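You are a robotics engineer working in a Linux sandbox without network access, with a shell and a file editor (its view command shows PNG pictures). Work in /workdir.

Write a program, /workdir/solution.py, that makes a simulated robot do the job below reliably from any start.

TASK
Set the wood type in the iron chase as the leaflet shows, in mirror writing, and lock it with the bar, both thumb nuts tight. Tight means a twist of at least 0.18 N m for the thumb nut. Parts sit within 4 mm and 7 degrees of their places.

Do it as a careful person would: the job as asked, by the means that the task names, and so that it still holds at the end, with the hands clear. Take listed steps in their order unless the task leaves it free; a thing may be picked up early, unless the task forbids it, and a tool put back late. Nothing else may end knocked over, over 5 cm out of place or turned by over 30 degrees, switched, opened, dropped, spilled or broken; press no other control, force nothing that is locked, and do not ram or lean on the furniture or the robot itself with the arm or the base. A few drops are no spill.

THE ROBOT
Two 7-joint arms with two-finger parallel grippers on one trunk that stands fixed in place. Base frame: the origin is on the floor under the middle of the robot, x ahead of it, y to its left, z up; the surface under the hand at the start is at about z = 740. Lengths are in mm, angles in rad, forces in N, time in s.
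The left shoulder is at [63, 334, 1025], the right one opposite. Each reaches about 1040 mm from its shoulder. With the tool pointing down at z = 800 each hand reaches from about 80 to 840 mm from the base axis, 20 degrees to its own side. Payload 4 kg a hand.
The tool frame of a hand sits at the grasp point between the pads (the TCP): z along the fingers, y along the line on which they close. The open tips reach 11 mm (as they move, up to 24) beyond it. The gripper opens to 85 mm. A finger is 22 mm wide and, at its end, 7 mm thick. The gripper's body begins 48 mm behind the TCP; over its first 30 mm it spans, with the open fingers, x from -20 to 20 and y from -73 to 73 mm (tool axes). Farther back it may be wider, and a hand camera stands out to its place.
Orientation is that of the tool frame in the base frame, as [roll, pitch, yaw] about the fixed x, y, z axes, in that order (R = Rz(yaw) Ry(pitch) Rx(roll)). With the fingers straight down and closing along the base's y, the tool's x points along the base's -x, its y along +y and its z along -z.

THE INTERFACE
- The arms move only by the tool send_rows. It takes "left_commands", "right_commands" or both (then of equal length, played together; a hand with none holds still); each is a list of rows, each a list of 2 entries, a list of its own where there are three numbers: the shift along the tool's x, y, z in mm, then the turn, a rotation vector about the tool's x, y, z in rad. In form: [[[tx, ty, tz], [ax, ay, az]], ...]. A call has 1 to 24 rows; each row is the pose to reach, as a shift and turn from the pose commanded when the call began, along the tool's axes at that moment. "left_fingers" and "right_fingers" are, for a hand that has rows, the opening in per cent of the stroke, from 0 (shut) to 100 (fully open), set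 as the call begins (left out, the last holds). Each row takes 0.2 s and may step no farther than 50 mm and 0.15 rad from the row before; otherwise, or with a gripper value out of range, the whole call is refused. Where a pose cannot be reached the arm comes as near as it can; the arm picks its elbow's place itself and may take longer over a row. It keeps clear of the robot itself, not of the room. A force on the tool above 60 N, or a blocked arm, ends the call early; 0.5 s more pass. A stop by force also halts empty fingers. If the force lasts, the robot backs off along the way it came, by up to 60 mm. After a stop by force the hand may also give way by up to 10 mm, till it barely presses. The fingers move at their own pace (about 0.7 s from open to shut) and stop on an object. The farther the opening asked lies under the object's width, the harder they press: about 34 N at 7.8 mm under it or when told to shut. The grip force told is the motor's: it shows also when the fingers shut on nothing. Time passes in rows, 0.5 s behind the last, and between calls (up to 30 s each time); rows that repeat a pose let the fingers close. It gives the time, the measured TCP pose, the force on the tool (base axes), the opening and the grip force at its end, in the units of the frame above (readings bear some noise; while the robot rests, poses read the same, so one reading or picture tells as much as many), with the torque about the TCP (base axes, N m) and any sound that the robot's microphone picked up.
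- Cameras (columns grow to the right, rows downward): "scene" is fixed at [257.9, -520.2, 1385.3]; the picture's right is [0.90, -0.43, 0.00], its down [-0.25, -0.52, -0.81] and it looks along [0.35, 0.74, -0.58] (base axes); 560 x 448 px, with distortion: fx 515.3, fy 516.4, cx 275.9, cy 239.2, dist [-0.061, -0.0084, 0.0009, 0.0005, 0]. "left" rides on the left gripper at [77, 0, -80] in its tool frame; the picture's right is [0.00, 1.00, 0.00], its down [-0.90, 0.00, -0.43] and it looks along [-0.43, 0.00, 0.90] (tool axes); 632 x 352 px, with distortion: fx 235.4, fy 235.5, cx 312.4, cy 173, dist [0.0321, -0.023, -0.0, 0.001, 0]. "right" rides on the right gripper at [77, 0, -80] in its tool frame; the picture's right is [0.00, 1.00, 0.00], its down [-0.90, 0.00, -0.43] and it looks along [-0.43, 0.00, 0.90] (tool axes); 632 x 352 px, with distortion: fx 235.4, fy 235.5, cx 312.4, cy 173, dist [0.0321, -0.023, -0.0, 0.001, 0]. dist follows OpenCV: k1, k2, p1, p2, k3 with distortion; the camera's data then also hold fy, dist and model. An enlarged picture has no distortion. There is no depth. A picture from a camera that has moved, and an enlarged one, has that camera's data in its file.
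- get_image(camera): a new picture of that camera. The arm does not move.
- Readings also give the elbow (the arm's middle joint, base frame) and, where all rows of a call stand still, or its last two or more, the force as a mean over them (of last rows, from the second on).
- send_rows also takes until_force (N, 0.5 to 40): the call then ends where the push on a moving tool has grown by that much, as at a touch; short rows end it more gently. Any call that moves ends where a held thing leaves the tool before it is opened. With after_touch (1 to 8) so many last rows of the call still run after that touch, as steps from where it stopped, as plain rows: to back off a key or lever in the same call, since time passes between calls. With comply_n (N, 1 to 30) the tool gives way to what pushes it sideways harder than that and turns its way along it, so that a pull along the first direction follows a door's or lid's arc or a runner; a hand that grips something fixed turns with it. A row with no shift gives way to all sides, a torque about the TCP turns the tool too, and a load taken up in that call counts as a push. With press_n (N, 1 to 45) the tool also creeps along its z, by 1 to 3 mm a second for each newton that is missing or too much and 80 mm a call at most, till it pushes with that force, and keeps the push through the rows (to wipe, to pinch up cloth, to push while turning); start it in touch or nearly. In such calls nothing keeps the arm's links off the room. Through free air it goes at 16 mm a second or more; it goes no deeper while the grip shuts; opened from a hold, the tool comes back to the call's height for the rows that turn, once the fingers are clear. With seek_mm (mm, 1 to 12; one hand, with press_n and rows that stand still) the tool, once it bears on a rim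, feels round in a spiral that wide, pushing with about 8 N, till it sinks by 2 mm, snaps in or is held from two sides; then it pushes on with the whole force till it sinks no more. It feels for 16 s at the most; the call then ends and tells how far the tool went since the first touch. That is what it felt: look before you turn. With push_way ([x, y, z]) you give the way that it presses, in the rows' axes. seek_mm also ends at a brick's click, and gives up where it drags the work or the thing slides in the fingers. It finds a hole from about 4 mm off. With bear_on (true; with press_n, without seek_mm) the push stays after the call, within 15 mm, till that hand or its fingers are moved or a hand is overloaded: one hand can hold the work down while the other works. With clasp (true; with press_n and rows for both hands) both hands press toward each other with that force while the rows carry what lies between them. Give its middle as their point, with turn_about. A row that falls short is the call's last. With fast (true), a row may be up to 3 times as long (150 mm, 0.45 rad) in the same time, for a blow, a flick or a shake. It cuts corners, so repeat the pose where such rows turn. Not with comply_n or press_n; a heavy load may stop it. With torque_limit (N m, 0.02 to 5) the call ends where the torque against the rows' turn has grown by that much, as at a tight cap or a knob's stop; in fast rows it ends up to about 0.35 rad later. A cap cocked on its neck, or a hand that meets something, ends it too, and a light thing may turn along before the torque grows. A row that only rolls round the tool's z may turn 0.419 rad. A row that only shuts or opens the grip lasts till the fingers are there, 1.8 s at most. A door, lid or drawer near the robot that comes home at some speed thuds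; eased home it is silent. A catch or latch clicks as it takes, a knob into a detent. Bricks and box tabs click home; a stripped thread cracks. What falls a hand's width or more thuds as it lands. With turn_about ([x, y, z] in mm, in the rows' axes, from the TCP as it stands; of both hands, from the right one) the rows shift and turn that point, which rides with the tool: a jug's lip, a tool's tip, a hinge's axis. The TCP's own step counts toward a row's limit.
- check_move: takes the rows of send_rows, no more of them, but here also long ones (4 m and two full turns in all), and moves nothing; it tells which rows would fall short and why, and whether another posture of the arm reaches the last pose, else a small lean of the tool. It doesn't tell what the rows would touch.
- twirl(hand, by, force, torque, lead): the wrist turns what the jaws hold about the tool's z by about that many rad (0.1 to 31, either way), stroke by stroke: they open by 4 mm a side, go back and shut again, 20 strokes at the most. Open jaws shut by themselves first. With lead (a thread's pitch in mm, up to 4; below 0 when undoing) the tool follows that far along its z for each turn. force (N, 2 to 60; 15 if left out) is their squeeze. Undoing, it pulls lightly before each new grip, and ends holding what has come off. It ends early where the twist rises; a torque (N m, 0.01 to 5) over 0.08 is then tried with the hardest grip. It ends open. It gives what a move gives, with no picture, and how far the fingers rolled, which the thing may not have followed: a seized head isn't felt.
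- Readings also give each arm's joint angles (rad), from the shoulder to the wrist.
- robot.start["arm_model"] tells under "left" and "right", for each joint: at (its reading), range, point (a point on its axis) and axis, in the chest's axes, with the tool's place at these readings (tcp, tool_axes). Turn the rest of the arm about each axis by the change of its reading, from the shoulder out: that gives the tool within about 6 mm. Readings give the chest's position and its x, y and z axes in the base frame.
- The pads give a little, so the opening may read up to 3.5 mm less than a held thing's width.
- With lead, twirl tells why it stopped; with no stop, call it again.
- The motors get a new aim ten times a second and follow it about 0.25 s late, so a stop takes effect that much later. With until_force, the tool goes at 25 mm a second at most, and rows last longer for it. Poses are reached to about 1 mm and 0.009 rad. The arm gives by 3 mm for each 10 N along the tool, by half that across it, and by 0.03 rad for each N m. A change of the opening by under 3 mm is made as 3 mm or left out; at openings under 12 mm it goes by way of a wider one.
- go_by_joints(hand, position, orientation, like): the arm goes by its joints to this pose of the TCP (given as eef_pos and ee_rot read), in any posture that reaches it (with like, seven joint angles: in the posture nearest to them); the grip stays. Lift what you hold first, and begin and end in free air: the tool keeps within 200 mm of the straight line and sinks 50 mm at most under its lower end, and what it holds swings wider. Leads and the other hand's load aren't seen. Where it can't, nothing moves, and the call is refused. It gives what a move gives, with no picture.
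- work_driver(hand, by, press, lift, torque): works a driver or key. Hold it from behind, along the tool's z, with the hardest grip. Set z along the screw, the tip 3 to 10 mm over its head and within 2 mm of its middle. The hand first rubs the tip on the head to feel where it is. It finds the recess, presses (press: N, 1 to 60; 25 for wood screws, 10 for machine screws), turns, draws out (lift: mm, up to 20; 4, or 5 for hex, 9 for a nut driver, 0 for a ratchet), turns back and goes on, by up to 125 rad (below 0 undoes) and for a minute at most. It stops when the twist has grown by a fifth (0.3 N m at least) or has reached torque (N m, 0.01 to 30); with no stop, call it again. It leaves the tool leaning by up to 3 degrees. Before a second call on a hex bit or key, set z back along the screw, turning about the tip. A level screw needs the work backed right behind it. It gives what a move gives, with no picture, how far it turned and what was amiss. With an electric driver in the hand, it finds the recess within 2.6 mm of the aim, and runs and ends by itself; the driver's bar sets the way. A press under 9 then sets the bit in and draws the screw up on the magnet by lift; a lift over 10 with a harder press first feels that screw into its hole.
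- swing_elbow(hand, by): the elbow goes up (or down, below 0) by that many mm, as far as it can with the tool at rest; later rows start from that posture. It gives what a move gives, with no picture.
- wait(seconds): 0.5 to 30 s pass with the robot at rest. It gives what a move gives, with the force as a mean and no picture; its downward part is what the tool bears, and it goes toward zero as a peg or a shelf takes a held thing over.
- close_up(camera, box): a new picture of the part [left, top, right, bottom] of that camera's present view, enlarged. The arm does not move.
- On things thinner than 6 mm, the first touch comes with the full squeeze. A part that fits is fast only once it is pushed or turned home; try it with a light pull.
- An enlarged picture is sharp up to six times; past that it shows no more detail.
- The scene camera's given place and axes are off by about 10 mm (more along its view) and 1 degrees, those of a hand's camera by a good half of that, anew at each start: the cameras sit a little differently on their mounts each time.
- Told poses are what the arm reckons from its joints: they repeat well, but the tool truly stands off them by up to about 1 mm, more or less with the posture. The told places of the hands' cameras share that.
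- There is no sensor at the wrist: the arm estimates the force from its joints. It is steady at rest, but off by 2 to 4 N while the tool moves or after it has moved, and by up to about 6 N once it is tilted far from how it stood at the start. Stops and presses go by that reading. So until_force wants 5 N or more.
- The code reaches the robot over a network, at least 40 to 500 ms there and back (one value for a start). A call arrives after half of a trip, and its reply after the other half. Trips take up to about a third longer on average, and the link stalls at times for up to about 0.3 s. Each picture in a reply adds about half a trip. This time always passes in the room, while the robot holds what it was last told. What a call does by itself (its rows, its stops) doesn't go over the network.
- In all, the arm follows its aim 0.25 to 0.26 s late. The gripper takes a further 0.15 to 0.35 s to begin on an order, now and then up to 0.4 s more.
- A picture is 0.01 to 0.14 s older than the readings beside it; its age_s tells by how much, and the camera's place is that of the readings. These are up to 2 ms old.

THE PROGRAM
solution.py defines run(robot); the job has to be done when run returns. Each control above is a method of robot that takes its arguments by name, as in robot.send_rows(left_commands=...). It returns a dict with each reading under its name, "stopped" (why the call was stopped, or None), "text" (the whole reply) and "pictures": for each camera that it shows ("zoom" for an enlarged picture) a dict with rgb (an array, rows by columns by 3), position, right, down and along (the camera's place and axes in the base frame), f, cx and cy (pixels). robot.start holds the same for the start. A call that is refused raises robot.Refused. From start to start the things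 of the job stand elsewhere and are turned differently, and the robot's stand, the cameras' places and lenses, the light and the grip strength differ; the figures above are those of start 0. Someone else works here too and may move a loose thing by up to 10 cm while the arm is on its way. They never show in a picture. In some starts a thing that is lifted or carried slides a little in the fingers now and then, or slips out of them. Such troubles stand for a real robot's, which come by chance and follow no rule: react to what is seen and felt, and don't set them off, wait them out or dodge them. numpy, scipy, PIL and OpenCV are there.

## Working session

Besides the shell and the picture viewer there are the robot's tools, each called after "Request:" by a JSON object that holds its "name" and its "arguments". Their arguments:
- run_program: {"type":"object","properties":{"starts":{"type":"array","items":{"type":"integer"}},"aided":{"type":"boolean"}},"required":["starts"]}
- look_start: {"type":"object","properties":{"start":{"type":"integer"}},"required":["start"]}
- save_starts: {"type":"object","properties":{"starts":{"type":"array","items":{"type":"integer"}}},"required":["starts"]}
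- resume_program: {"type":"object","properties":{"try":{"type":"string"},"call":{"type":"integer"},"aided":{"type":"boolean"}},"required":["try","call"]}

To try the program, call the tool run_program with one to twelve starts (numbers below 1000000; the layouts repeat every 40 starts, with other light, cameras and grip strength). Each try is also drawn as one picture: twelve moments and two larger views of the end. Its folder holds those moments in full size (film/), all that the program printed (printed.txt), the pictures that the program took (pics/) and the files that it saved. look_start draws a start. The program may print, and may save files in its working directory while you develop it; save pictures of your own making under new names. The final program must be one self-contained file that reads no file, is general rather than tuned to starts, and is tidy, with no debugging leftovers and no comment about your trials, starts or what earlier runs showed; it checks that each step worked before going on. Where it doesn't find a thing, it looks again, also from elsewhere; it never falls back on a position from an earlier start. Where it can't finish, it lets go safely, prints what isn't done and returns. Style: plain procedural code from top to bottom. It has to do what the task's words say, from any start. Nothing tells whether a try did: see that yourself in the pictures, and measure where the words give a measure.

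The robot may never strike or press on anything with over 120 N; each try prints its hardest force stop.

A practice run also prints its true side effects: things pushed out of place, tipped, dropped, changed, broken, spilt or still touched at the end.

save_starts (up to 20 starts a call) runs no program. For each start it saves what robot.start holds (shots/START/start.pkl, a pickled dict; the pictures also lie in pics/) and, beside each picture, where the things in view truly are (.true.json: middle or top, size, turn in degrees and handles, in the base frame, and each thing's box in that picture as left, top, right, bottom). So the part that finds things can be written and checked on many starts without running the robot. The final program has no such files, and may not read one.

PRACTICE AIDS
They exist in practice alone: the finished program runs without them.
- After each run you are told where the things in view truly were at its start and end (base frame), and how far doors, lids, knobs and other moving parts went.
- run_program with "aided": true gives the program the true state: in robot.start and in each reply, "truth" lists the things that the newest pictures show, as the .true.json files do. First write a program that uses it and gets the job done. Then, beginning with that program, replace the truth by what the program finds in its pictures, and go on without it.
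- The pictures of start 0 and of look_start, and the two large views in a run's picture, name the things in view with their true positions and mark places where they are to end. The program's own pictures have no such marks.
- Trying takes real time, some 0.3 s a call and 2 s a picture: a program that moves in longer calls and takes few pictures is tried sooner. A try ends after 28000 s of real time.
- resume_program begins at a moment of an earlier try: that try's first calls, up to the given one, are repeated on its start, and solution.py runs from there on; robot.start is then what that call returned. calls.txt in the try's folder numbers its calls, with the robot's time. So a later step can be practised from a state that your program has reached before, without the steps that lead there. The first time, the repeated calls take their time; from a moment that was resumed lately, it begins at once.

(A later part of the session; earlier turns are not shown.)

```bash
cd /workdir; cat dev/p1.py dev/p2.py dev/p3.py | cut -c1-220
```

```text
"""Set THANK / YOU in mirror writing in the iron chase and lock it with the bar and nuts.

Lengths are in mm, angles in rad, poses are 4 x 4 matrices in the base frame.
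"""
from functools import lru_cache
from itertools import product
from types import SimpleNamespace as Record

import cv2
import numpy as np
from numpy.lib.stride_tricks import sliding_window_view
from scipy.ndimage import distance_transform_edt
from scipy.spatial.transform import Rotation

DEG = np.pi / 180
X, Y, Z = np.eye(3)


class Unfinished(Exception):
    """The job cannot be carried on."""


# ---------------------------------------------------------------- poses

def unit(v):
    return v / np.maximum(np.linalg.norm(v, axis=-1, keepdims=True), 1e-9)


def wrap(angle):
    return (angle + np.pi) % (2 * np.pi) - np.pi


def turn(vector):
    """The pose that turns by this rotation vector."""
    pose = np.eye(4)
    pose[:3, :3] = cv2.Rodrigues(np.asarray(vector, float))[0]
    return pose


def shift(vector):
    pose = np.eye(4)
    pose[:3, 3] = vector
    return pose


def inverse(pose):
    return np.linalg.inv(pose)


def apply(pose, points):
    return np.asarray(points) @ pose[:3, :3].T + pose[:3, 3]


def rotation_vector(pose):
    return Rotation.from_matrix(pose[:3, :3]).as_rotvec()


def heading(vector):
    return np.arctan2(vector[1], vector[0])


def direction(angle):
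    return np.array([np.cos(angle), np.sin(angle), 0.0])


def swing(start, end):
    """The rotation vector of the shortest turn from one unit vector to another."""
    axis = np.cross(start, end)
    return unit(axis) * np.arctan2(np.linalg.norm(axis), start @ end)


def flat_pose(point, yaw):
    return shift(point) @ turn(Z * yaw)


def nudge(values):
    """A small change of pose; turns are given as the way they move a point 50 mm out."""
    return shift(values[:3]) @ turn(values[3:6] / 50)


# ---------------------------------------------------------------- the arms

UPPER_ARM, FOREARM, HAND_LENGTH = 420.8, 314.4, 309.5
REACH = 722                      # shoulder to wrist, with the elbow still a little bent
WRIST_ROLL = 2.88
SHOULDER = {"left": np.array([60.0, 330, 1025]), "right": np.array([60.0, -330, 1025])}
PARKED = {"left": np.array([330.0, 360, 1060]), "right": np.array([330.0, -360, 1060])}
JOINT_SIGNS = {"left": np.array([-1, 1, 1, 1, 1, 1, 1]), "right": np.array([1, 1, -1, 1, -1, 1, -1])}
JOINT_AXES, LINKS = np.array([Z, Y, Z, Y, Z, Y, Z]), (0, 0, UPPER_ARM, 0, FOREARM, 0, HAND_LENGTH)
ELBOW_ROOM = 65.0                # from the elbow's middle to the wall
FINGERS_DOWN = turn(Y * np.pi)
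STROKE = 85.0
OUT_OF_REACH = "out of reach"


def wrist_offset(hand, tool):
    return tool[:3, 3] - HAND_LENGTH * tool[:3, 2] - SHOULDER[hand]


def joint_angles(hand, tool):
    """The joint angles for a tool pose, with the elbow up."""
    arm = wrist_offset(hand, tool)
    span = np.linalg.norm(arm)
    elbow = np.arccos(np.clip((span ** 2 - UPPER_ARM ** 2 - FOREARM ** 2) / (2 * UPPER_ARM * FOREARM), -1, 0.99))
    lean = np.arccos(arm[2] / span) - np.arctan2(FOREARM * np.sin(elbow), UPPER_ARM + FOREARM * np.cos(elbow))
    rest = (turn(Z * heading(arm)) @ turn(Y * (lean + elbow))).T @ tool
    wrist = [np.arctan2(rest[1, 2], rest[0, 2]), np.arccos(rest[2, 2]), np.arctan2(-rest[2, 1], rest[2, 0])]
    return JOINT_SIGNS[hand] * np.array([heading(arm), lean, 0, elbow] + wrist)


def strain(hand, tool):
    """How near a pose is to the arm's limits: 0 is at ease, infinite out of reach or at the other, parked arm."""
    span = np.linalg.norm(wrist_offset(hand, tool))
    ahead, across, _ = apply(tool, -Z * HAND_LENGTH) - PARKED[hand] * [1, -1, 1]
    if not 270 < span < REACH or np.hypot(max(0, ahead), across) < 200:
        return np.inf
    sideways, bend, roll = abs(joint_angles(hand, tool)[4:])
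    margins = [(REACH - span) / 25, (1.3 - sideways) / 0.15, (bend - 0.25) / 0.1, (1.95 - bend) / 0.1,
               (WRIST_ROLL - roll) / 0.4]
    return np.inf if min(margins) < 0 else sum(max(0, 1 - margin) for margin in margins)


def joint_frames(hand, joints):
    frames = [shift(SHOULDER[hand])]
    for angle, axis, length in zip(JOINT_SIGNS[hand] * joints, JOINT_AXES, LINKS):
        frames.append(frames[-1] @ turn(axis * angle) @ shift(Z * length))
    return np.array(frames)


def elbow_path(hand, joints, poses):
    """Where the elbow will be as the tool goes through poses: the arm moves its joints as little as it can."""
    frames, path = joint_frames(hand, joints), []
    for pose in poses:
        tool, axes = frames[-1] @ turn(Z * np.pi), np.einsum("nij,nj->ni", frames[:-1, :3, :3], JOINT_AXES)
        jacobian = np.c_[np.cross(axes, tool[:3, 3] - frames[:-1, :3, 3]), axes].T
        step = np.r_[pose[:3, 3] - tool[:3, 3], rotation_vector(pose @ inverse(tool))]
        joints = joints + JOINT_SIGNS[hand] * (np.linalg.pinv(jacobian) @ step)
        frames = joint_frames(hand, joints)
        path.append(frames[3, :3, 3])


def command(cell, control, **arguments):
    cell.reading = getattr(cell.robot, control)(**arguments)
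    return cell.reading


def tool_pose(cell, hand):
    pose = shift(cell.reading[hand + "_eef_pos"])
    pose[:3, :3] = Rotation.from_euler("xyz", cell.reading[hand + "_ee_rot"]).as_matrix()
    return pose


def opening(cell, hand):
    return cell.reading[hand + "_gripper_width"]


def clear_of_wall(cell, hand, poses):
    """Those first poses in which the elbow stays off the wall. An elbow that hangs toward it is raised."""
    def path():
        return elbow_path(hand, cell.reading[hand + "_joint angles"], poses)[:, 1]

    limit = cell.wall - ELBOW_ROOM
    for _ in range(3):
        if cell.reading[hand + "_joint angles"][2] < -0.15 and path().max() > limit:
            command(cell, "swing_elbow", hand=hand, by=200)
    near = path() > max(limit, cell.reading[hand + "_elbow"][1] + 10)
    return poses[:max(1, near.argmax())] if near.any() else poses


def follow(cell, hand, poses, **options):
    """Send the tool through poses. Tells why it stopped early, or None."""
    while poses:
        leg = clear_of_wall(cell, hand, poses[:24])
        steps = [inverse(cell.aim[hand]) @ pose for pose in leg]
        rows = [[step[:3, 3].tolist(), rotation_vector(step).tolist()] for step in steps]
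        reply = command(cell, "send_rows", **{hand + "_commands": rows}, **options)
        if reply["stopped"] or OUT_OF_REACH in reply["text"]:
            cell.aim[hand] = tool_pose(cell, hand)
            return reply["stopped"] or OUT_OF_REACH
        cell.aim[hand], poses = leg[-1], poses[len(leg):]
    return None


def line(start, end, step):
    """Poses along the straight way from start to end."""
    way, spin = end[:3, 3] - start[:3, 3], rotation_vector(inverse(start) @ end)
    count = int(max(np.linalg.norm(way) / step, np.linalg.norm(spin) / 0.12)) + 1
    return [shift(way * share) @ start @ turn(spin * share) for share in np.arange(1, count + 1) / count]


def move(cell, hand, pose, step=25, **options):
    """Send the tool straight to a pose. Tells why it stopped early, or None. After a touch its aim is on the line."""
    start = cell.aim[hand]
    stopped = follow(cell, hand, line(start, pose, step), **options)
    if "on the row's line" in str(stopped):
        cell.aim[hand] = min(line(start, pose, 0.1), key=lambda aim: np.linalg.norm((aim - cell.aim[hand])[:3, 3]))
    return stopped


def move_by(cell, hand, way, step=25, **options):
    return move(cell, hand, shift(way) @ cell.aim[hand], step, **options)


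def sweep(cell, hand, start, end):
    """Poses from start to end that turn the hand the way round that the wrist allows."""
    tilts = [swing(-Z, pose[:3, 2]) for pose in (start, end)]
    yaws = [heading(-(turn(-tilt) @ pose)[:3, 0]) for tilt, pose in zip(tilts, (start, end))]
    joints = JOINT_SIGNS[hand] * (joint_angles(hand, end) - cell.reading[hand + "_joint angles"])
    expected = joints[0] + joints[2] + joints[4] * 0.3 - joints[6]
    spin = expected + wrap(yaws[1] - yaws[0] - expected)
    way, lean = end[:3, 3] - start[:3, 3], tilts[1] - tilts[0]
    count = int(max(np.linalg.norm(way) / 40, (abs(spin) + np.linalg.norm(lean)) / 0.14)) + 1
    return [shift(start[:3, 3] + way * share) @ turn(tilts[0] + lean * share)
            @ turn(Z * (yaws[0] + spin * share)) @ FINGERS_DOWN for share in np.arange(1, count + 1) / count]


def astray(cell, hand):
    """Whether the tool stands farther from its aim than play explains, or the elbow has sunk to a side."""
    error = inverse(cell.aim[hand]) @ tool_pose(cell, hand)
    LOG("EVENT astray", error[:3, 3], rotation_vector(error) / DEG) if np.linalg.norm(error[:3, 3]) > 2.5 or np.linalg.norm(rotation_vector(error)) > DEG else 0
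    return (np.linalg.norm(error[:3, 3]) > 2.5 or np.linalg.norm(rotation_vector(error)) > DEG
            or abs(cell.reading[hand + "_joint angles"][2]) > 0.35)


def fingers(hand, width):
    """The option of a move that sets the fingers to a width."""
    return {hand + "_fingers": float(np.clip(width / STROKE * 100, 0, 100))}


def set_fingers(cell, hand, width):
    follow(cell, hand, [cell.aim[hand]], **fingers(hand, width))


def go_elbow_up(cell, hand, pose):
    """Go to a pose by the joints, with the elbow up. Tells whether the arm did."""
    try:
        reply = command(cell, "go_by_joints", hand=hand, position=pose[:3, 3].tolist(),
                        orientation=Rotation.from_matrix(pose[:3, :3]).as_euler("xyz").tolist(),
                        like=joint_angles(hand, pose).tolist())
    except cell.robot.Refused:
        return False
    cell.aim[hand] = tool_pose(cell, hand) if reply["stopped"] else pose
    return not reply["stopped"]

# ---------------------------------------------------------------- shapes of the parts
#
# The chase's frame lies in the middle of its top, as in the leaflet's view from above:
# x runs along the slots, away from the studs, and y points to the upper line.
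# Every other part has its frame in the middle of its body, z up when it lies right.

TABLE = 740.0
BOARD = np.array([300.0, 440.0, 9.0])
CHASE = np.array([168.0, 168.0, 18.0])
SLOT_LENGTH, SLOT_WIDTH, SLOT_DEPTH, SLOT_Y = 136.0, 27.1, 9.3, 24.0
STUDS = np.array([[-55.5, 68.0, 11.0], [-55.5, -68.0, 11.0]])
BLOCK_LENGTH, BLOCK_HEIGHT, RELIEF, BEVEL = 26.0, 21.4, 1.6, 2.0
ANY_BLOCK = np.array([22.0, BLOCK_LENGTH, 22.0])      # one whose glyph has not been seen
NUT_RADIUS, NUT_HEIGHT, HEAD_HEIGHT, COLLAR_RADIUS, BORE = 12.8, 16.0, 10.0, 7.0, 3.2
PLATE, HANDLE, TONGUE = np.array([162.0, 24.4, 5.2]), np.array([42.0, 12, 14]), np.array([24.0, 24.4, 8.8])
BAR_HOLE, TONGUE_ROOT, TONGUE_TIP = 3.4, 3.0, 18.0      # below its root a tongue tapers to the width of its tip

# The two lines, each from the closed end of its slot toward the bar.
LINES = {SLOT_Y: ["T", "H", "A", "N", "K"], -SLOT_Y: ["red leaf", "Y", "O", "U", "green leaf"]}
WIDTH = {"T": 20, "H": 22, "A": 24, "N": 23, "K": 21,
         "red leaf": 23.5, "Y": 22, "O": 20.5, "U": 20.5, "green leaf": 23.5}


def mirrored(half):
    return half + [(-x, y) for x, y in half[::-1] if x]


def half_turned(half):
    return half + [(-x, -y) for x, y in half]


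def rectangle(size, x=0.0, y=0.0):
    return [(x + i * size[0] / 2, y + j * size[1] / 2) for i, j in ((1, -1), (1, 1), (-1, 1), (-1, -1))]


def circle(radius, x=0.0, count=12):
    return [(x + radius * np.cos(a), radius * np.sin(a)) for a in np.arange(count) * 2 * np.pi / count]


# Outlines of the raised faces, anticlockwise; holes run the other way.
LEAF = [mirrored([(0.4, -10.8), (0.5, -6.7), (6.8, -7.1), (6.1, -4.7), (10.0, -0.9), (8.9, 0.1), (9.6, 3.6),
                  (6.8, 2.8), (5.9, 4.0), (3.4, 2.0), (4.0, 7.2), (2.2, 6.8), (0, 10.7)])]
GLYPHS = {
    "T": [mirrored([(1.6, -10.4), (1.6, 7.2), (7.9, 7.2), (7.9, 10.4)])],
    "H": [mirrored([(5.7, -1.6), (5.7, -10.4), (8.9, -10.4), (8.9, 10.4), (5.7, 10.4), (5.7, 1.6)])],
    "A": [mirrored([(5.0, -5.5), (7.2, -10.4), (9.9, -10.4), (9.9, -8.4), (1.9, 10.4)]),
          [(0, 6.4), (3.7, -2.3), (-3.7, -2.3)]],
    "N": [half_turned([(-6.2, -10.4), (6.2, 5.2), (6.2, -10.4), (9.4, -10.4), (9.4, 10.4)])],
    "K": [[(5.2, -10.4), (8.4, -10.4), (8.4, 10.4), (5.2, 10.4), (5.2, 1.2), (-4.3, 10.4), (-8.4, 10.4),
           (-0.4, 1.9), (-8.4, -10.4), (-4.8, -10.4), (2.3, -0.8), (5.2, -3.5)]],
    "Y": [mirrored([(1.6, -10.4), (1.6, -1.2), (8.9, 9.1), (8.9, 10.4), (5.8, 10.4), (0, 2.3)])],
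    "O": [mirrored([(0, -10.5), (3.6, -9.9), (5.9, -8.5), (7.6, -6), (8.2, -3.3), (8.2, 3.3), (7.6, 6),
                    (5.9, 8.5), (3.6, 9.9), (0, 10.5)]),
          mirrored([(0, 7.2), (2.4, 6.8), (4.4, 4.9), (5, 2.8), (5, -2.8), (4.4, -4.9), (2.4, -6.8), (0, -7.2)])],
    "U": [mirrored([(0, -10.5), (3.7, -9.9), (6.1, -8.3), (7.7, -5.9), (8.2, -3), (8.2, 10.4), (5, 10.4),
                    (5, -2.6), (4.3, -4.9), (2.4, -6.6), (0, -7.1)])],
    "red leaf": LEAF, "green leaf": LEAF}

# When an edge shows: by whether its face and its wall look toward the camera (no/no, no/yes, yes/no, yes/yes).
CORNER, RIM, FOOT, SKYLINE, FLAT = range(5)
SHOWS = np.array([[0, 1, 1, 1], [0, 0, 1, 0], [0, 0, 0, 1], [0, 1, 1, 0], [0, 0, 1, 1]], bool)


def ring(polygon, z, face, rule, spacing, sign=0):
    """Edge samples round a level polygon. A row is: point, tangent, face normal, wall normal, rule, sign.

    The sign is 1 where the picture gets brighter along the wall's normal, -1 where darker, 0 if unknown.
    """
    corners = np.c_[np.array(polygon, float), np.full(len(polygon), z)]
    rows = []
    for a, b in zip(corners, np.roll(corners, -1, axis=0)):
        count, tangent = int(np.linalg.norm(b - a) / spacing + 0.5), unit(b - a)
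        rows += [np.r_[a + (b - a) * (i + 0.5) / count, tangent, face, np.cross(tangent, Z), rule, sign]
                 for i in range(count)]
    return np.reshape(rows, (-1, 14))


def relief(polygon, low, high, spacing, sign):
    """The outline of a dark raised shape: its rim where the wall is hidden, else the wall's foot."""
    return np.vstack([ring(polygon, high, Z, RIM, spacing, sign), ring(polygon, low, Z, FOOT, spacing, sign)])


def prism(polygon, low, high, spacing, upright=CORNER):
    corners = np.c_[np.array(polygon, float), np.zeros(len(polygon))]
    walls = np.cross(unit(np.roll(corners, -1, axis=0) - corners), Z)
    count = int((high - low) / spacing + 0.5)
    posts = [np.r_[corner + Z * (low + (high - low) * (i + 0.5) / count), Z, walls[k - 1], walls[k], upright, 0]
             for k, corner in enumerate(corners) for i in range(count)]
    return np.vstack([ring(polygon, high, Z, CORNER, spacing), ring(polygon, low, -Z, CORNER, spacing)] + posts)


def block_edges(name):
    top, size = BLOCK_HEIGHT / 2, np.array([WIDTH[name], BLOCK_LENGTH])
    body, foot = prism(rectangle(size), BEVEL - top, top, 3), ring(rectangle(size - BEVEL), -top, -Z, CORNER, 3)
    knee = body[:, 8] < 0        # where the bevel round the foot begins
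    body[knee, 6:9], body[knee, 12] = unit(2 * body[knee, 9:12] - Z), SKYLINE
    foot[:, 9:12] = unit(2 * foot[:, 9:12] - Z)
    return np.vstack([body, foot] + [relief(outline, top, top + RELIEF, 2.5, 1) for outline in GLYPHS[name]])


def bore_edges():
    return np.vstack([ring(circle(BORE)[::-1], side * NUT_HEIGHT / 2, Z * side, FLAT, 1.7) for side in (1, -1)])


def nut_edges():
    top = NUT_HEIGHT / 2
    collar = prism(circle(COLLAR_RADIUS, count=16), -top, top - HEAD_HEIGHT, 2.5, SKYLINE)
    return np.vstack([prism(circle(NUT_RADIUS, count=24), top - HEAD_HEIGHT, top, 3, SKYLINE),
                      collar[collar[:, 2] < top - HEAD_HEIGHT - 0.1], bore_edges()])


def bar_edges():
    top = PLATE[2] / 2
    plate = prism(rectangle(PLATE), -top, top, 4)
    plate = plate[(abs(plate[:, 0]) < PLATE[0] / 2 - 3) | (abs(plate[:, 1]) < PLATE[1] / 2 - 3)]
    plate = plate[(plate[:, 2] > 0.1 - top) | (abs(abs(plate[:, 0]) - SLOT_Y) > TONGUE[0] / 2)]
    holes = [ring(circle(BAR_HOLE, x)[::-1], top * side, Z * side, FLAT, 1.7) for x in STUDS[:, 1] for side in (1, -1)]
    wedge = mirrored([(TONGUE_TIP / 2, -top - TONGUE[2]), (TONGUE[1] / 2, -top - TONGUE_ROOT), (TONGUE[1] / 2, -top)])
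    tongues = np.vstack([prism(wedge, x - TONGUE[0] / 2, x + TONGUE[0] / 2, 3) for x in LINES])
    tongues[:, :12] = np.roll(tongues[:, :12].reshape(-1, 4, 3), 1, axis=2).reshape(-1, 12)      # lay them along x
    lumps = np.vstack([prism(rectangle(HANDLE), top, top + HANDLE[2], 3), tongues])
    return np.vstack([plate, lumps[abs(lumps[:, 2]) > top + 0.1]] + holes)


def chase_edges(lines):
    body = relief(rectangle(CHASE), -CHASE[2], 0, 7, 1)
    body = body[abs(body[:, :2]).min(axis=1) < CHASE[0] / 2 - 8]
    slots = [relief(rectangle((SLOT_LENGTH, SLOT_WIDTH), 0, y)[::-1], -SLOT_DEPTH, 0, 5, 1) for y in lines]
    return np.vstack([body] + slots)


EDGES = {name: block_edges(name) for name in GLYPHS}
EDGES["block"] = prism(rectangle(ANY_BLOCK), -ANY_BLOCK[2] / 2, ANY_BLOCK[2] / 2, 3)
EDGES.update(nut=nut_edges(), bore=bore_edges(), bar=bar_edges(), chase=chase_edges(LINES), outside=chase_edges([]))


def lattice(low, high, spacing):
    """Points on the faces of a box."""
    counts = np.ceil((np.array(high) - low) / spacing).astype(int) + 1
    points = np.array(list(product(*map(np.linspace, low, high, counts))))
    return points[((points == low) | (points == high)).any(axis=1)]


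# The room that the parts take, as boxes: (pose of the middle, size).
SOLIDS = {name: [(shift(Z * RELIEF / 2), (width, BLOCK_LENGTH, BLOCK_HEIGHT + RELIEF))] for name, width in WIDTH.items()}
SOLIDS["block"] = [(np.eye(4), ANY_BLOCK)]
SOLIDS["nut"] = [(flat_pose(Z * (NUT_HEIGHT - HEAD_HEIGHT) / 2, yaw), (24.2, 10, HEAD_HEIGHT))
                 for yaw in np.arange(0, 180, 45) * DEG] + [(np.eye(4), (10.5, 10.5, NUT_HEIGHT))]
SOLIDS["bar"] = ([(np.eye(4), PLATE), (shift(Z * (PLATE[2] + HANDLE[2]) / 2), HANDLE)]
                 + [(shift([x, 0, -(PLATE[2] + depth) / 2]), (TONGUE[0], width, depth)) for x in LINES
                    for width, depth in ((TONGUE[1], TONGUE_ROOT), (TONGUE_TIP, TONGUE[2]))])
SOLIDS["chase"] = [(shift(-Z * CHASE[2] / 2), CHASE)] + [(shift(stud * [1, 1, 0.5]), (6, 6, stud[2])) for stud in STUDS]
```

```bash
cd /workdir; cat dev/p4.py dev/p5.py dev/p6.py; cat dev/off.py dev/showid.py; ls runs/045_start94 | grep -v '^v' | tr '\n' ' '
```

```text
# ---------------------------------------------------------------- pictures

def camera_pose(picture):
    pose = shift(picture["position"])
    pose[:3, :3] = Rotation.from_matrix(np.c_[picture["right"], picture["down"], picture["along"]]).as_matrix()
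    return pose


def project(view, points):
    """Pixels of points given in the camera's frame."""
    return points[..., :2] / np.maximum(points[..., 2:], 1) * view.focus + view.centre


def sample(image, pixels):
    return cv2.remap(image, pixels.astype(np.float32), None, cv2.INTER_LINEAR, borderValue=[np.nan] * 3)


def take_view(cell, hand, point, zoom):
    """An enlarged picture from a hand's camera, round a point."""
    wide = cell.lens[hand]
    size = np.array(wide["rgb"].shape[1::-1])
    ray = apply(inverse(tool_pose(cell, hand) @ cell.mount[hand]), point)
    half = size / zoom / 2
    middle = np.clip(ray[:2] / ray[2] * wide["f"] + [wide["cx"], wide["cy"]], half, size - half)
    picture = cell.robot.close_up(camera=hand, box=np.r_[middle - half, middle + half].tolist())["pictures"]["zoom"]
    tool = camera_pose(picture) @ inverse(cell.told_mount[hand])
    view = Record(image=cv2.GaussianBlur(picture["rgb"].astype(np.float32), (0, 0), 0.7), focus=picture["f"],
                  centre=np.array([picture["cx"], picture["cy"]]), tool=tool, camera=tool @ cell.mount[hand])
    return without(view, finger_shapes(tool, opening(cell, hand)))


def without(view, shapes):
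    """The view with convex things blanked out, each given by its corners."""
    image = view.image.copy()
    for points in shapes:
        points = apply(inverse(view.camera), points)
        if points[:, 2].min() > 10:
            cv2.fillConvexPoly(image, cv2.convexHull(project(view, points).astype(np.int32)), [np.nan] * 3)
    return Record(**{**vars(view), "image": image})


def finger_shapes(tool, width):
    points = gripper_points(round(width))
    return [apply(tool, points[(points[:, 2] > -35) & (side * points[:, 1] > 0)]) for side in (1, -1)]


def flatten(view, plane, half, scale):
    """The view drawn on the x-y plane of a pose: columns follow its x, rows its y."""
    axes = [np.arange(-reach, reach + scale / 2, scale) for reach in half]
    grid = np.dstack(np.meshgrid(*axes) + (np.zeros((len(axes[1]), len(axes[0]))),))
    image, shrink = view.image, scale * view.focus / abs(view.camera[2, 3] - plane[2, 3])
    if shrink > 1.5:
        image = cv2.GaussianBlur(image, (0, 0), 0.4 * shrink)
    return sample(image, project(view, apply(inverse(view.camera) @ plane, grid)))


def blueness(image):
    return (image[..., 2] - image[..., 0]) / (image[..., 2] + image[..., 0] + 10)


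# ---------------------------------------------------------------- fitting shapes to edges

def visible_edges(name, view, pose):
    """A part's edge samples that the camera sees, with their pixels and normals; the pose is in its frame."""
    edges = EDGES[name]
    toward = unit(inverse(pose)[:3, 3] - edges[:, :3])
    face, wall = (toward * edges[:, 6:9]).sum(axis=1), (toward * edges[:, 9:12]).sum(axis=1)
    end_on = abs((toward * edges[:, 3:6]).sum(axis=1)) > 0.97
    shown = SHOWS[edges[:, 12].astype(int), 2 * (face > 0) + (wall > 0)] & ~end_on
    edges, toward = edges[shown], toward[shown]
    if name in ("nut", "bar"):
        sight = edges[:, None, :3] + toward[:, None] * np.arange(2, 18, 3)[:, None]
        edges = edges[gaps(sight, SOLIDS[name]) > -0.4]
    pixels = project(view, apply(pose, edges[:, :3]))
    tangent = unit(project(view, apply(pose, edges[:, :3] + edges[:, 3:6])) - pixels)
    return edges, pixels, np.c_[-tangent[:, 1], tangent[:, 0]]


def find_edges(name, view, pose, reach):
    """Where the picture shows each sample's edge, within reach mm of where the pose puts it."""
    edges, pixels, normals = visible_edges(name, view, pose)
    if not len(edges):
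        return None
    mm = apply(pose, edges[:, :3])[:, 2] / view.focus
    steps = np.linspace(-1, 1, 2 * int(np.clip(reach / mm.mean(), 3, 60)) + 1)
    stride = steps[1] - steps[0]
    offsets = np.r_[-1 - 2 * stride, -1 - stride, steps, 1 + stride, 1 + 2 * stride] * (reach / mm)[:, None]
    profile = np.log(sample(view.image, pixels[:, None] + normals[:, None] * offsets[..., None]) + 25)
    change = profile[:, 2:] - profile[:, :-2]
    inside = np.isfinite(change).all(axis=(1, 2))
    change = np.nan_to_num(change)
    strength = np.linalg.norm(change, axis=2) * (change.sum(axis=2) * edges[:, 13:] >= 0)
    peak = (strength[:, 1:-1] >= strength[:, :-2]) & (strength[:, 1:-1] > strength[:, 2:])
    merit = np.minimum(strength[:, 1:-1], 0.35 + 0.1 * strength[:, 1:-1]) * peak * (1 - 0.6 * steps ** 2)
    best, each = merit.argmax(axis=1) + 1, np.arange(len(edges))
    before, at, after = strength[each, best - 1], strength[each, best], strength[each, best + 1]
    fine = np.clip(0.5 * (before - after) / np.minimum(before - 2 * at + after, -1e-6), -0.5, 0.5)
    offset = (steps[best - 1] + fine * stride) * reach
    weight = np.clip((at - 0.03) / 0.15, 0, 1) * (merit.max(axis=1) > 0)
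    return Record(points=edges[inside, :3], normals=normals[inside], mm=mm[inside], offset=offset[inside],
                  pixels=(pixels + normals * (offset / mm)[:, None])[inside], weight=weight[inside])


def fit_edges(name, views, place, spread, reaches):
    """Find the values for which place(values, view), a pose in the camera's frame, fits the views.

    spread tells how far each value may be from nought. Gives the values and the share of edges that match.
    """
    spread = np.array(spread, float)
    values, free = np.zeros(len(spread)), np.flatnonzero(spread)
    for reach in reaches:
        found = [(view, find_edges(name, view, place(values, view), reach)) for view in views]
        found = [(view, seen) for view, seen in found if seen is not None and len(seen.points)]
        if not found:
            return values, 0.0

        def misses(trial):
            return np.concatenate([((project(view, apply(place(trial, view), seen.points)) - seen.pixels)
                                    * seen.normals).sum(axis=1) * seen.mm for view, seen in found])

        weight, miss = np.concatenate([seen.weight for _, seen in found]), misses(values)
        slopes = np.array([(misses(values + 0.01 * np.eye(len(values))[i]) - miss) / 0.01 for i in free]).T
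        step, prior = np.zeros(len(free)), spread[free] ** -2
        for scale in np.array([0.6, 0.35, 0.2, 0.2]) * reach:
            trust = weight / (1 + ((miss + slopes @ step) / scale) ** 2) ** 2 / (2 * scale) ** 2
            step = -np.linalg.solve(slopes.T * trust @ slopes + np.diag(prior),
                                    slopes.T * trust @ miss + prior * values[free])
        values[free] += step
    return values, float(np.mean(weight * np.exp(-((miss + slopes @ step) / 0.45) ** 2)))


def fit_pose(name, views, pose, spread, reaches, axes=np.eye(4)):
    """Refine the pose of a part. The spread is for shifts and turns along the axes of a given pose."""
    pivot = shift(pose[:3, 3] - axes[:3, 3]) @ axes
    own = inverse(pivot) @ pose

    def moved(values):
        return pivot @ nudge(values) @ own

    def place(values, view):
        return inverse(view.camera) @ moved(values) @ np.diag(1 + np.r_[values[6:] / ANY_BLOCK, 0])

    stretch = np.array([1, 0, 1]) * (name == "block")      # its width is not known, nor which side it lies on
    values, match = fit_edges(name, views, place, np.r_[spread, stretch], reaches)
    return moved(values), match


# ---------------------------------------------------------------- room to move

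TRAVEL_HEIGHT = 850.0
LEAFLET_LEAN, LEAFLET_SIZE = 32 * DEG, np.array([200.0, 420, 315])
NEIGHBOUR_HEIGHT = 26.0          # of the things right of the board, above its top
WALL_GAP = 425.0                 # from the board's middle to the wall on its left


@lru_cache(maxsize=64)
def gripper_points(width, play=0):
    """Points on the outside of the gripper and wrist, in the tool's frame; each finger may open by play."""
    tip, inner = finger_tip(width), width / 2 + play
    crank = 0.8 * (1 - 2 * inner / STROKE)
    knuckle = np.array([37 + 31.5 * np.cos(crank) + 4 * np.sin(crank), -86 + 33 * np.sin(crank)])
    link = np.linspace([inner + 32, tip - 51], knuckle, 4)
    finger = [([-11, width / 2, tip - 22], [11, inner + 7, tip], 5.5),
              ([-7, inner + 7, tip - 37], [7, inner + 13, tip - 6], 8),
              ([-14, inner, tip - 51], [14, inner + 30, tip - 37], 15)]
    body = [([-20, -42, -85], [20, 42, -48], 28), ([-53, -17, -122], [-30, 17, -85], 25),
            ([66, -13, -116], [100, 13, -83], 34), ([35, -45, -165], [80, 45, -135], 45),
            ([-42, -42, -250], [42, 42, -100], 50), ([-48, -48, -355], [48, 48, -265], 96)]
    points = np.vstack([lattice(*piece) for piece in finger] + [np.c_[np.full(4, x), link] for x in (-16, 16)])
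    return np.vstack([points, points * [1, -1, 1]] + [lattice(*piece) for piece in body])


def finger_tip(width):
    """How far the tips reach beyond the TCP; they swing on an arc."""
    return np.sqrt(57.15 ** 2 - (width / 2 - 6.2) ** 2) - 33.5


def gaps(points, boxes):
    """The least distance from each set of points to any of the boxes, up to 100; below nought inside."""
    columns = np.ascontiguousarray(points.reshape(-1, 3).T, np.float32)
    least = np.full(columns.shape[1], 100, np.float32)
    for pose, size in boxes:
        into = np.float32(inverse(pose))
        outside = abs(into[:3, :3] @ columns + into[:3, 3:]) - np.float32(size)[:, None] / 2
        least = np.minimum(least, outside.max(axis=0))
    return least.reshape(points.shape[:-1]).min(axis=-1)


def corners(solids):
    return np.vstack([apply(pose, np.array(list(product((-0.5, 0.5), repeat=3))) * size) for pose, size in solids])


def solids(name, pose):
    return [(pose @ middle, size) for middle, size in SOLIDS[name]]


def shapes(parts):
    return [corners(solids(part.name, part.pose)) for part in parts]


def obstacles(cell, but=None):
    return cell.fixtures + [solid for part in cell.parts if part is not but for solid in solids(part.name, part.pose)]


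def raised(hand, pose, height):
    """A pose lifted to a height. It leans less there if the wrist needs that."""
    lifted = shift(Z * max(0, height - pose[2, 3])) @ pose
    eased = shift(lifted[:3, 3]) @ turn(-0.2 * swing(-Z, pose[:3, 2])) @ shift(-pose[:3, 3]) @ pose
    return eased if strain(hand, eased) < strain(hand, lifted) == np.inf else lifted


def travel(cell, hand, pose, load=np.zeros((0, 3)), **options):
    """Bring the tool and the points of its load to a pose, above all else. Tells why it stopped early, or None."""
    start, points = cell.aim[hand], np.vstack([gripper_points(STROKE / 2, STROKE / 4), load])
    for height in TRAVEL_HEIGHT + np.array([0, 30, 60, 100]):
        first, last = raised(hand, start, height), raised(hand, pose, height)
        way = sweep(cell, hand, first, last)
        if gaps(np.array([apply(tool, points) for tool in way]), obstacles(cell)).min() > 12:
            break
    stopped = follow(cell, hand, ([] if np.allclose(start, first) else line(start, first, 25)) + way, **options)
    if stopped == OUT_OF_REACH or not stopped and astray(cell, hand):
        stopped = None if go_elbow_up(cell, hand, last) else stopped or cell.reading["stopped"]
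    return stopped or (None if np.allclose(last, pose) else move(cell, hand, pose, 15))


def park(cell, hand):
    """Put a hand out of the way, high up on its own side."""
    travel(cell, hand, flat_pose(PARKED[hand], np.pi) @ FINGERS_DOWN)


def use_hand(cell, hand):
    if cell.hand != hand:
        park(cell, cell.hand)
        cell.hand = hand


def sighting(cell, hand, point, offset):
    """A free tool pose from which the camera shows a point from about this offset, or None."""
    outward, options = unit((point - SHOULDER[hand]) * [1, 1, 0]), []
    for back, lean, roll in product((0, 30, 60, 100, 150), np.arange(0, 37, 12) * DEG, np.arange(-150, 151, 20) * DEG):
        tool = turn(np.cross(outward, Z) * lean) @ turn(Z * (heading(-outward) + roll)) @ FINGERS_DOWN
        tool = shift(point + offset - outward * back - (tool @ cell.mount[hand])[:3, 3]) @ tool
        ray = apply(inverse(tool @ cell.mount[hand]), point)
        across, down = ray[:2] / ray[2]
        if abs(across) < 0.9 and -0.5 < down < 0.02 and strain(hand, tool) < np.inf:
            twist = abs(joint_angles(hand, tool)[6] - cell.reading[hand + "_joint angles"][6])
            options.append((back / 30 + lean + 0.5 * abs(across) + abs(down + 0.3) + 0.15 * twist, tool))
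    points, boxes = gripper_points(STROKE), obstacles(cell)
    options.sort(key=lambda option: option[0])
    return next((tool for _, tool in options if gaps(apply(tool, points), boxes) > 25), None)


def look(cell, hand, point, offset, zoom):
    """Go and take a view of a point. Gives a list, empty where the arm cannot get there."""
    tool = sighting(cell, hand, point, offset)
    if tool is None:
        return []
    use_hand(cell, hand)
    return [] if travel(cell, hand, tool, **fingers(hand, STROKE)) else [take_view(cell, hand, point, zoom)]


# ---------------------------------------------------------------- the bench, the chase and the cameras

MAP_MIDDLE, MAP_HALF, MAP_SCALE = np.array([580.0, 120, 0]), (380, 440), 2
MAP_CORNER = MAP_MIDDLE[:2] - MAP_HALF
TABLE_EDGE = 409.0               # from the board's middle, toward the robot
LOOKOUTS = [np.array([x, y, TABLE]) for x, row in ((390, (350, 120, -110)), (590, (-110, 120, 350)),
                                                   (770, (350, 120, -110))) for y in row]
LOOKOUT_SHIFTS = [[0, 0, 0], [-40, 50, 20], [30, -50, 40]]


def overview(cell, offset):
    return [view for point in LOOKOUTS for view in look(cell, "left", point + offset, Z * 410, 1.6)]


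def blend(layers):
    """The mean of those layers that have a value."""
    seen = np.isfinite(layers).sum(axis=0)
    return np.where(seen, np.nansum(layers, axis=0) / np.maximum(seen, 1), np.nan).astype(np.float32)


def map_layers(views, height):
    return [flatten(view, shift(MAP_MIDDLE + Z * height), MAP_HALF, MAP_SCALE) for view in views]


def map_point(pixel, height):
    return np.r_[MAP_CORNER + np.array(pixel) * MAP_SCALE, height]


def spot_board(views):
    """The pose of the middle of the blue board's top, or None."""
    image = np.nan_to_num(blend(map_layers(views, TABLE + BOARD[2])))
    blue = (blueness(image) > 0.1) & (image[..., 2] > 1.15 * image[..., 1])
    _, labels, stats, _ = cv2.connectedComponentsWithStats(
        cv2.morphologyEx(blue.astype(np.uint8), cv2.MORPH_OPEN, np.ones((5, 5))))
    areas = stats[1:, cv2.CC_STAT_AREA] * MAP_SCALE ** 2
    if areas.max(initial=0) < 0.5 * BOARD[0] * BOARD[1]:
        return None
    middle, _, angle = cv2.minAreaRect(cv2.findNonZero(np.uint8(labels == areas.argmax() + 1)))
    return flat_pose(map_point(middle, TABLE + BOARD[2]), ((angle + 45) % 90 - 45) * DEG)


def spot_leaflet(views, board):
    """The pose of the left end of the leaflet's foot: where behind the board the wood turns white."""
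    tint = blueness(blend(map_layers(views, TABLE)))
    along = np.arange(-400.0, 400, 4)
    span = np.ones(int(LEAFLET_SIZE[1] / 4))
    best = (-np.inf, None)
    for gap, yaw in product(np.arange(14, 110, 1.5), np.arange(-8, 8.1, 1) * DEG):
        foot = board @ flat_pose([BOARD[0] / 2 + gap, 0, -BOARD[2]], yaw)
        points = apply(foot, [Y * along[:, None] + X * side for side in (-3, 3)])
        before, behind = sample(tint, (points[..., :2] - MAP_CORNER) / MAP_SCALE)
        steps = np.convolve(np.nan_to_num(behind - before), span)[:len(along)]
        if steps.max() > best[0]:
            best = (steps.max(), foot @ shift(Y * along[steps.argmax()]))
    return best[1]


def spot_chase(views, barred):
    """The chase's rough pose, or None: a dark square with two lighter slots, and perhaps the bar across them."""
    height = TABLE + BOARD[2] + CHASE[2]
    image = blend(map_layers(views, height)).max(axis=2)
    image = np.log(np.nan_to_num(image, nan=np.nanmedian(image)) + 25)
    grid = np.dstack(np.meshgrid(*[np.arange(-52, 53) * MAP_SCALE] * 2))
    best = (0.45, None)
    for yaw in np.arange(0, 360 if barred else 180, 3) * DEG:
        x, y = (grid @ turn(Z * yaw)[:2, :2]).transpose(2, 0, 1)
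        slots = (abs(x) < SLOT_LENGTH / 2) & (abs(abs(y) - SLOT_Y) < SLOT_WIDTH / 2)
        light = (np.maximum(abs(x), abs(y)) > CHASE[0] / 2) | barred & (abs(x - STUDS[0, 0]) < PLATE[1] / 2)
        pattern = cv2.GaussianBlur(np.float32(np.maximum(0.7 * slots, light)), (0, 0), 1.5)
        _, score, _, corner = cv2.minMaxLoc(cv2.matchTemplate(image, pattern, cv2.TM_CCOEFF_NORMED))
        if score > best[0]:
            best = (score, flat_pose(map_point(np.array(corner) + 52, height), yaw))
    LOG("spot_chase", best[0], best[1] is not None and best[1][:3, 3])
    return best[1]


def with_lettering_below(views, chase):
    """Of the chase's two ways round, the one that has its name below the lower line."""
    def lettering(pose):
        patches = [flatten(view, pose @ shift([20, -66, 0]), (38, 5), 1).min(axis=2) for view in views]
        return np.median([np.std(np.log(patch + 25)) for patch in patches if np.isfinite(patch).all()] or [0])

    return max((chase, chase @ turn(Z * np.pi)), key=lettering)


def is_set(cell, name):
    return any(part.name == name and part.in_place for part in cell.parts)


def furnish(cell, board, leaflet, chase):
    """List what stands fast, as boxes to keep clear of. Parts that are set go with the chase."""
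    depth, _, slant = LEAFLET_SIZE
    for part in cell.parts:
        if part.in_place:
            part.pose = chase @ inverse(cell.chase) @ part.pose
    cell.board, cell.leaflet, cell.chase, cell.wall = board, leaflet, chase, board[1, 3] + WALL_GAP
    cell.fixtures = [(shift([600, 0, TABLE - 100]), (2000, 2000, 200)),
                     (board @ shift(-Z * BOARD[2] / 2), BOARD),
                     (board @ shift([0, -BOARD[1] / 2 - 305, 0]), (BOARD[0], 600, 2 * NEIGHBOUR_HEIGHT)),
                     (board @ shift(Y * (WALL_GAP + 100)), (2000, 200, 2000)),
                     (leaflet @ turn(Y * LEAFLET_LEAN) @ shift([depth / 2, -500, slant / 2]), (depth, 1010, slant))]
    cell.fixtures += solids("chase", chase)


def fit_mount(cell, hand, views, chase, reaches):
    """Fit the camera's place on the hand and the chase's pose to views from several sides."""
    def mount(values):
        return cell.mount[hand] @ nudge(values[:6])

    def place(values, view):
        return inverse(view.tool @ mount(values)) @ chase @ nudge(values[6:])

    edges = "outside" if any(part.in_place for part in cell.parts) else "chase"
    values, match = fit_edges(edges, views, place, [8, 8, 8, 0.6, 0.6, 0.6, 20, 20, 0, 0, 0, 3], reaches)
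    cell.mount[hand] = mount(values)
    for view in views:
        view.camera = view.tool @ cell.mount[hand]
    return chase @ nudge(values[6:]), match


def calibrate(cell, hand):
    """Look at the chase from all round and learn where the hand's camera sits. Gives the chase's pose, or None."""
    chase, views, match = cell.chase, [], 0
    outward = heading(chase[:3, 3] - SHOULDER[hand])
    for offset in [Z * 260] + [direction(outward + angle * DEG) * 110 + Z * 220 for angle in (-65, -135, 180, 135, 65)]:
        views += look(cell, hand, chase[:3, 3], offset, 1.4)
        chase, match = fit_mount(cell, hand, views, chase, [16, 10, 6, 3, 1.5, 1])
    LOG("calibrated", hand, chase[:3, 3], heading(chase[:3, 0]) / DEG, len(views), match=match)
    return with_lettering_below(views, chase) if match > 0.4 and len(views) > 3 else None


def learn_bench(cell):
    """Find the board, the leaflet and the chase, and calibrate the left camera. Gives the overview."""
    for offset in LOOKOUT_SHIFTS:
        views = overview(cell, offset)
        board, chase = (spot_board(views), spot_chase(views, is_set(cell, "bar"))) if views else (None, None)
        if board is None or chase is None:
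            continue
        furnish(cell, board, spot_leaflet(views, board) @ shift(-X * 15), chase)
        chase = calibrate(cell, "left")
        for view in views:
            view.camera = view.tool @ cell.mount["left"]
        board = spot_board(views)
        if board is not None and chase is not None:
            furnish(cell, board, spot_leaflet(views, board), chase)
            return [without(view, finger_shapes(view.tool, STROKE)) for view in views]
    raise Unfinished("the chase on its board was not found")
import pickle,sys,glob,time,warnings
sys.path.insert(0,'/workdir/dev')
for f in sorted(glob.glob('/workdir/dev/p[0-9].py')):exec(compile(open(f).read(),f,'exec'))
exec(open('/workdir/dev/dbg.py').read())
from mont import mont
def unpack(v,w=85):
    r=Record(**{**v,'image':v['image'].astype(np.float32)});return without(r,finger_shapes(r.tool,w))
def load(path):
    d=pickle.load(open(path,'rb'))
    d['over']=[unpack(v) for p,v in d['over']];d['cal']=[unpack(v) for v in d['cal']]
    d['close']=[(t,p,[unpack(v) for v in vs]) for t,p,vs in d['close']]
    return d
SETS=sorted(glob.glob('/workdir/runs/01[56]_start*/data.pkl'))
def u8(im):return np.clip(np.nan_to_num(im),0,255).astype(np.uint8)
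def overlay(view,name,pose,col=(255,0,0),im=None):
    im=u8(view.image).copy() if im is None else im
    e,px,n=visible_edges(name,view,inverse(view.camera)@pose)
    for p in px:cv2.circle(im,tuple(int(round(x*4)) for x in p),4,col,-1,cv2.LINE_AA,2)
    return im
def room(d):
    c=Record(parts=[]);B=spot_board(d['over']) if len(d['over'])==9 else shift([625,60,749])
    furnish(c,B,spot_leaflet(d['over'],B),d['chase']);return c
def tname(t):
    n=t['name'];return 'nut' if 'nut' in n else 'bar' if 'bar' in n else n[7].upper() if 'letter' in n else n[:-6]

def unpng(v):
    im=cv2.imdecode(v['image'],-1).astype(np.float32);rgb=im[...,:3].copy();rgb[im[...,3]<128]=np.nan
    return Record(**{**v,'image':rgb})
def vload(run,n):
    v,name,pose=pickle.load(open(glob.glob('/workdir/runs/%s*/v%03d.pkl'%(run,n))[0],'rb'));return unpng(v),name,pose
def LOG(*a,**k):pass
import json,os
from PIL import Image
def cellof(run,n):
    return Record(**pickle.load(open(glob.glob('/workdir/runs/%s/cell%04d.pkl'%(run,n))[0],'rb')))
def pics(run,cell,first,last,hand='left',w=85):
    d='/workdir/runs/'+run
    calls=[int(l.split()[0]) for l in open(d+'/calls.txt') if 'close_up' in l]
    fs=sorted(glob.glob(d+'/pics/*_zoom.png'),key=lambda f:int(os.path.basename(f).split('_')[0]));assert len(fs)==len(calls),(len(fs),len(calls))
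    out=[]
    for c,f in zip(calls,fs):
        if first<=c<=last:
            p=json.load(open(f[:-3]+'json'));rgb=np.array(Image.open(f).convert('RGB'))
            tool=camera_pose(p)@inverse(cell.told_mount[hand])
            v=Record(image=cv2.GaussianBlur(rgb.astype(np.float32),(0,0),.7),focus=p['f'],centre=np.array([p['cx'],p['cy']]),tool=tool,camera=tool@cell.mount[hand],call=c)
            out.append(without(v,finger_shapes(tool,w)))
    return out
import sys
exec(open('/workdir/dev/off.py').read())
ims=[]
for a in sys.argv[1:]:
    r,s,n=a.split('/')
    st,vs,pt=pickle.load(open('/workdir/runs/%s_start%s/id%s.pkl'%(r,s,n),'rb'))
    vs=[unpng(v) for v in vs]; cell=Record(**st)
    perched=pt[2]>cell.chase[2,3]+15
    hs=cell.chase[2,3]+PERCH_HEIGHTS if perched else floor_heights(cell,pt,30)
    t=time.time();p=identify(vs,pt,hs,[] if perched else cell.parts)
    print(a,p.name,round(p.match,2),p.pose[:3,3].round(1),round(np.arccos(p.pose[2,2])/DEG),pt,[round(h) for h in hs],round(time.time()-t,1))
    ims+=[overlay(v,p.name,p.pose)[:,116:516] for v in vs]+[np.zeros((352,400,3),np.uint8)]*(3-len(vs))
mont(ims,6 if len(ims)>9 else 3,'/workdir/pics/a.png',0.8 if len(ims)>9 else 1)
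calls.txt cell0000.pkl cell0138.pkl cell0160.pkl cell0233.pkl cell0253.pkl cell0273.pkl cell0485.pkl cell0503.pkl cell0522.pkl cell0542.pkl cell0628.pkl cell0676.pkl cell0766.pkl cell0786.pkl film film.png id0066.pkl id0073.pkl id0079.pkl id0085.pkl id0091.pkl id0097.pkl id0103.pkl id0109.pkl id0116.pkl id0125.pkl id0131.pkl id0138.pkl id0202.pkl id0208.pkl id0214.pkl id0309.pkl id0316.pkl id0322.pkl id0358.pkl id0364.pkl id0370.pkl id0404.pkl id0410.pkl id0416.pkl id0442.pkl id0467.pkl id0567.pkl id0603.pkl id0609.pkl id0652.pkl id0718.pkl id0724.pkl id0830.pkl id0857.pkl id0884.pkl id0909.pkl id0933.pkl id0959.pkl id0986.pkl id1011.pkl id1035.pkl id1061.pkl id1086.pkl id1110.pkl id1136.pkl id1163.pkl id1190.pkl log.txt pics printed.txt solution.py survey0051.pkl survey0190.pkl survey0303.pkl survey0351.pkl survey0398.pkl survey0590.pkl survey0705.pkl survey0823.pkl survey0850.pkl survey0877.pkl survey0903.pkl survey0927.pkl survey0952.pkl survey0979.pkl survey1005.pkl survey1029.pkl survey1054.pkl survey1080.pkl survey1104.pkl survey1129.pkl survey1156.pkl survey1183.pkl trace.txt 
```

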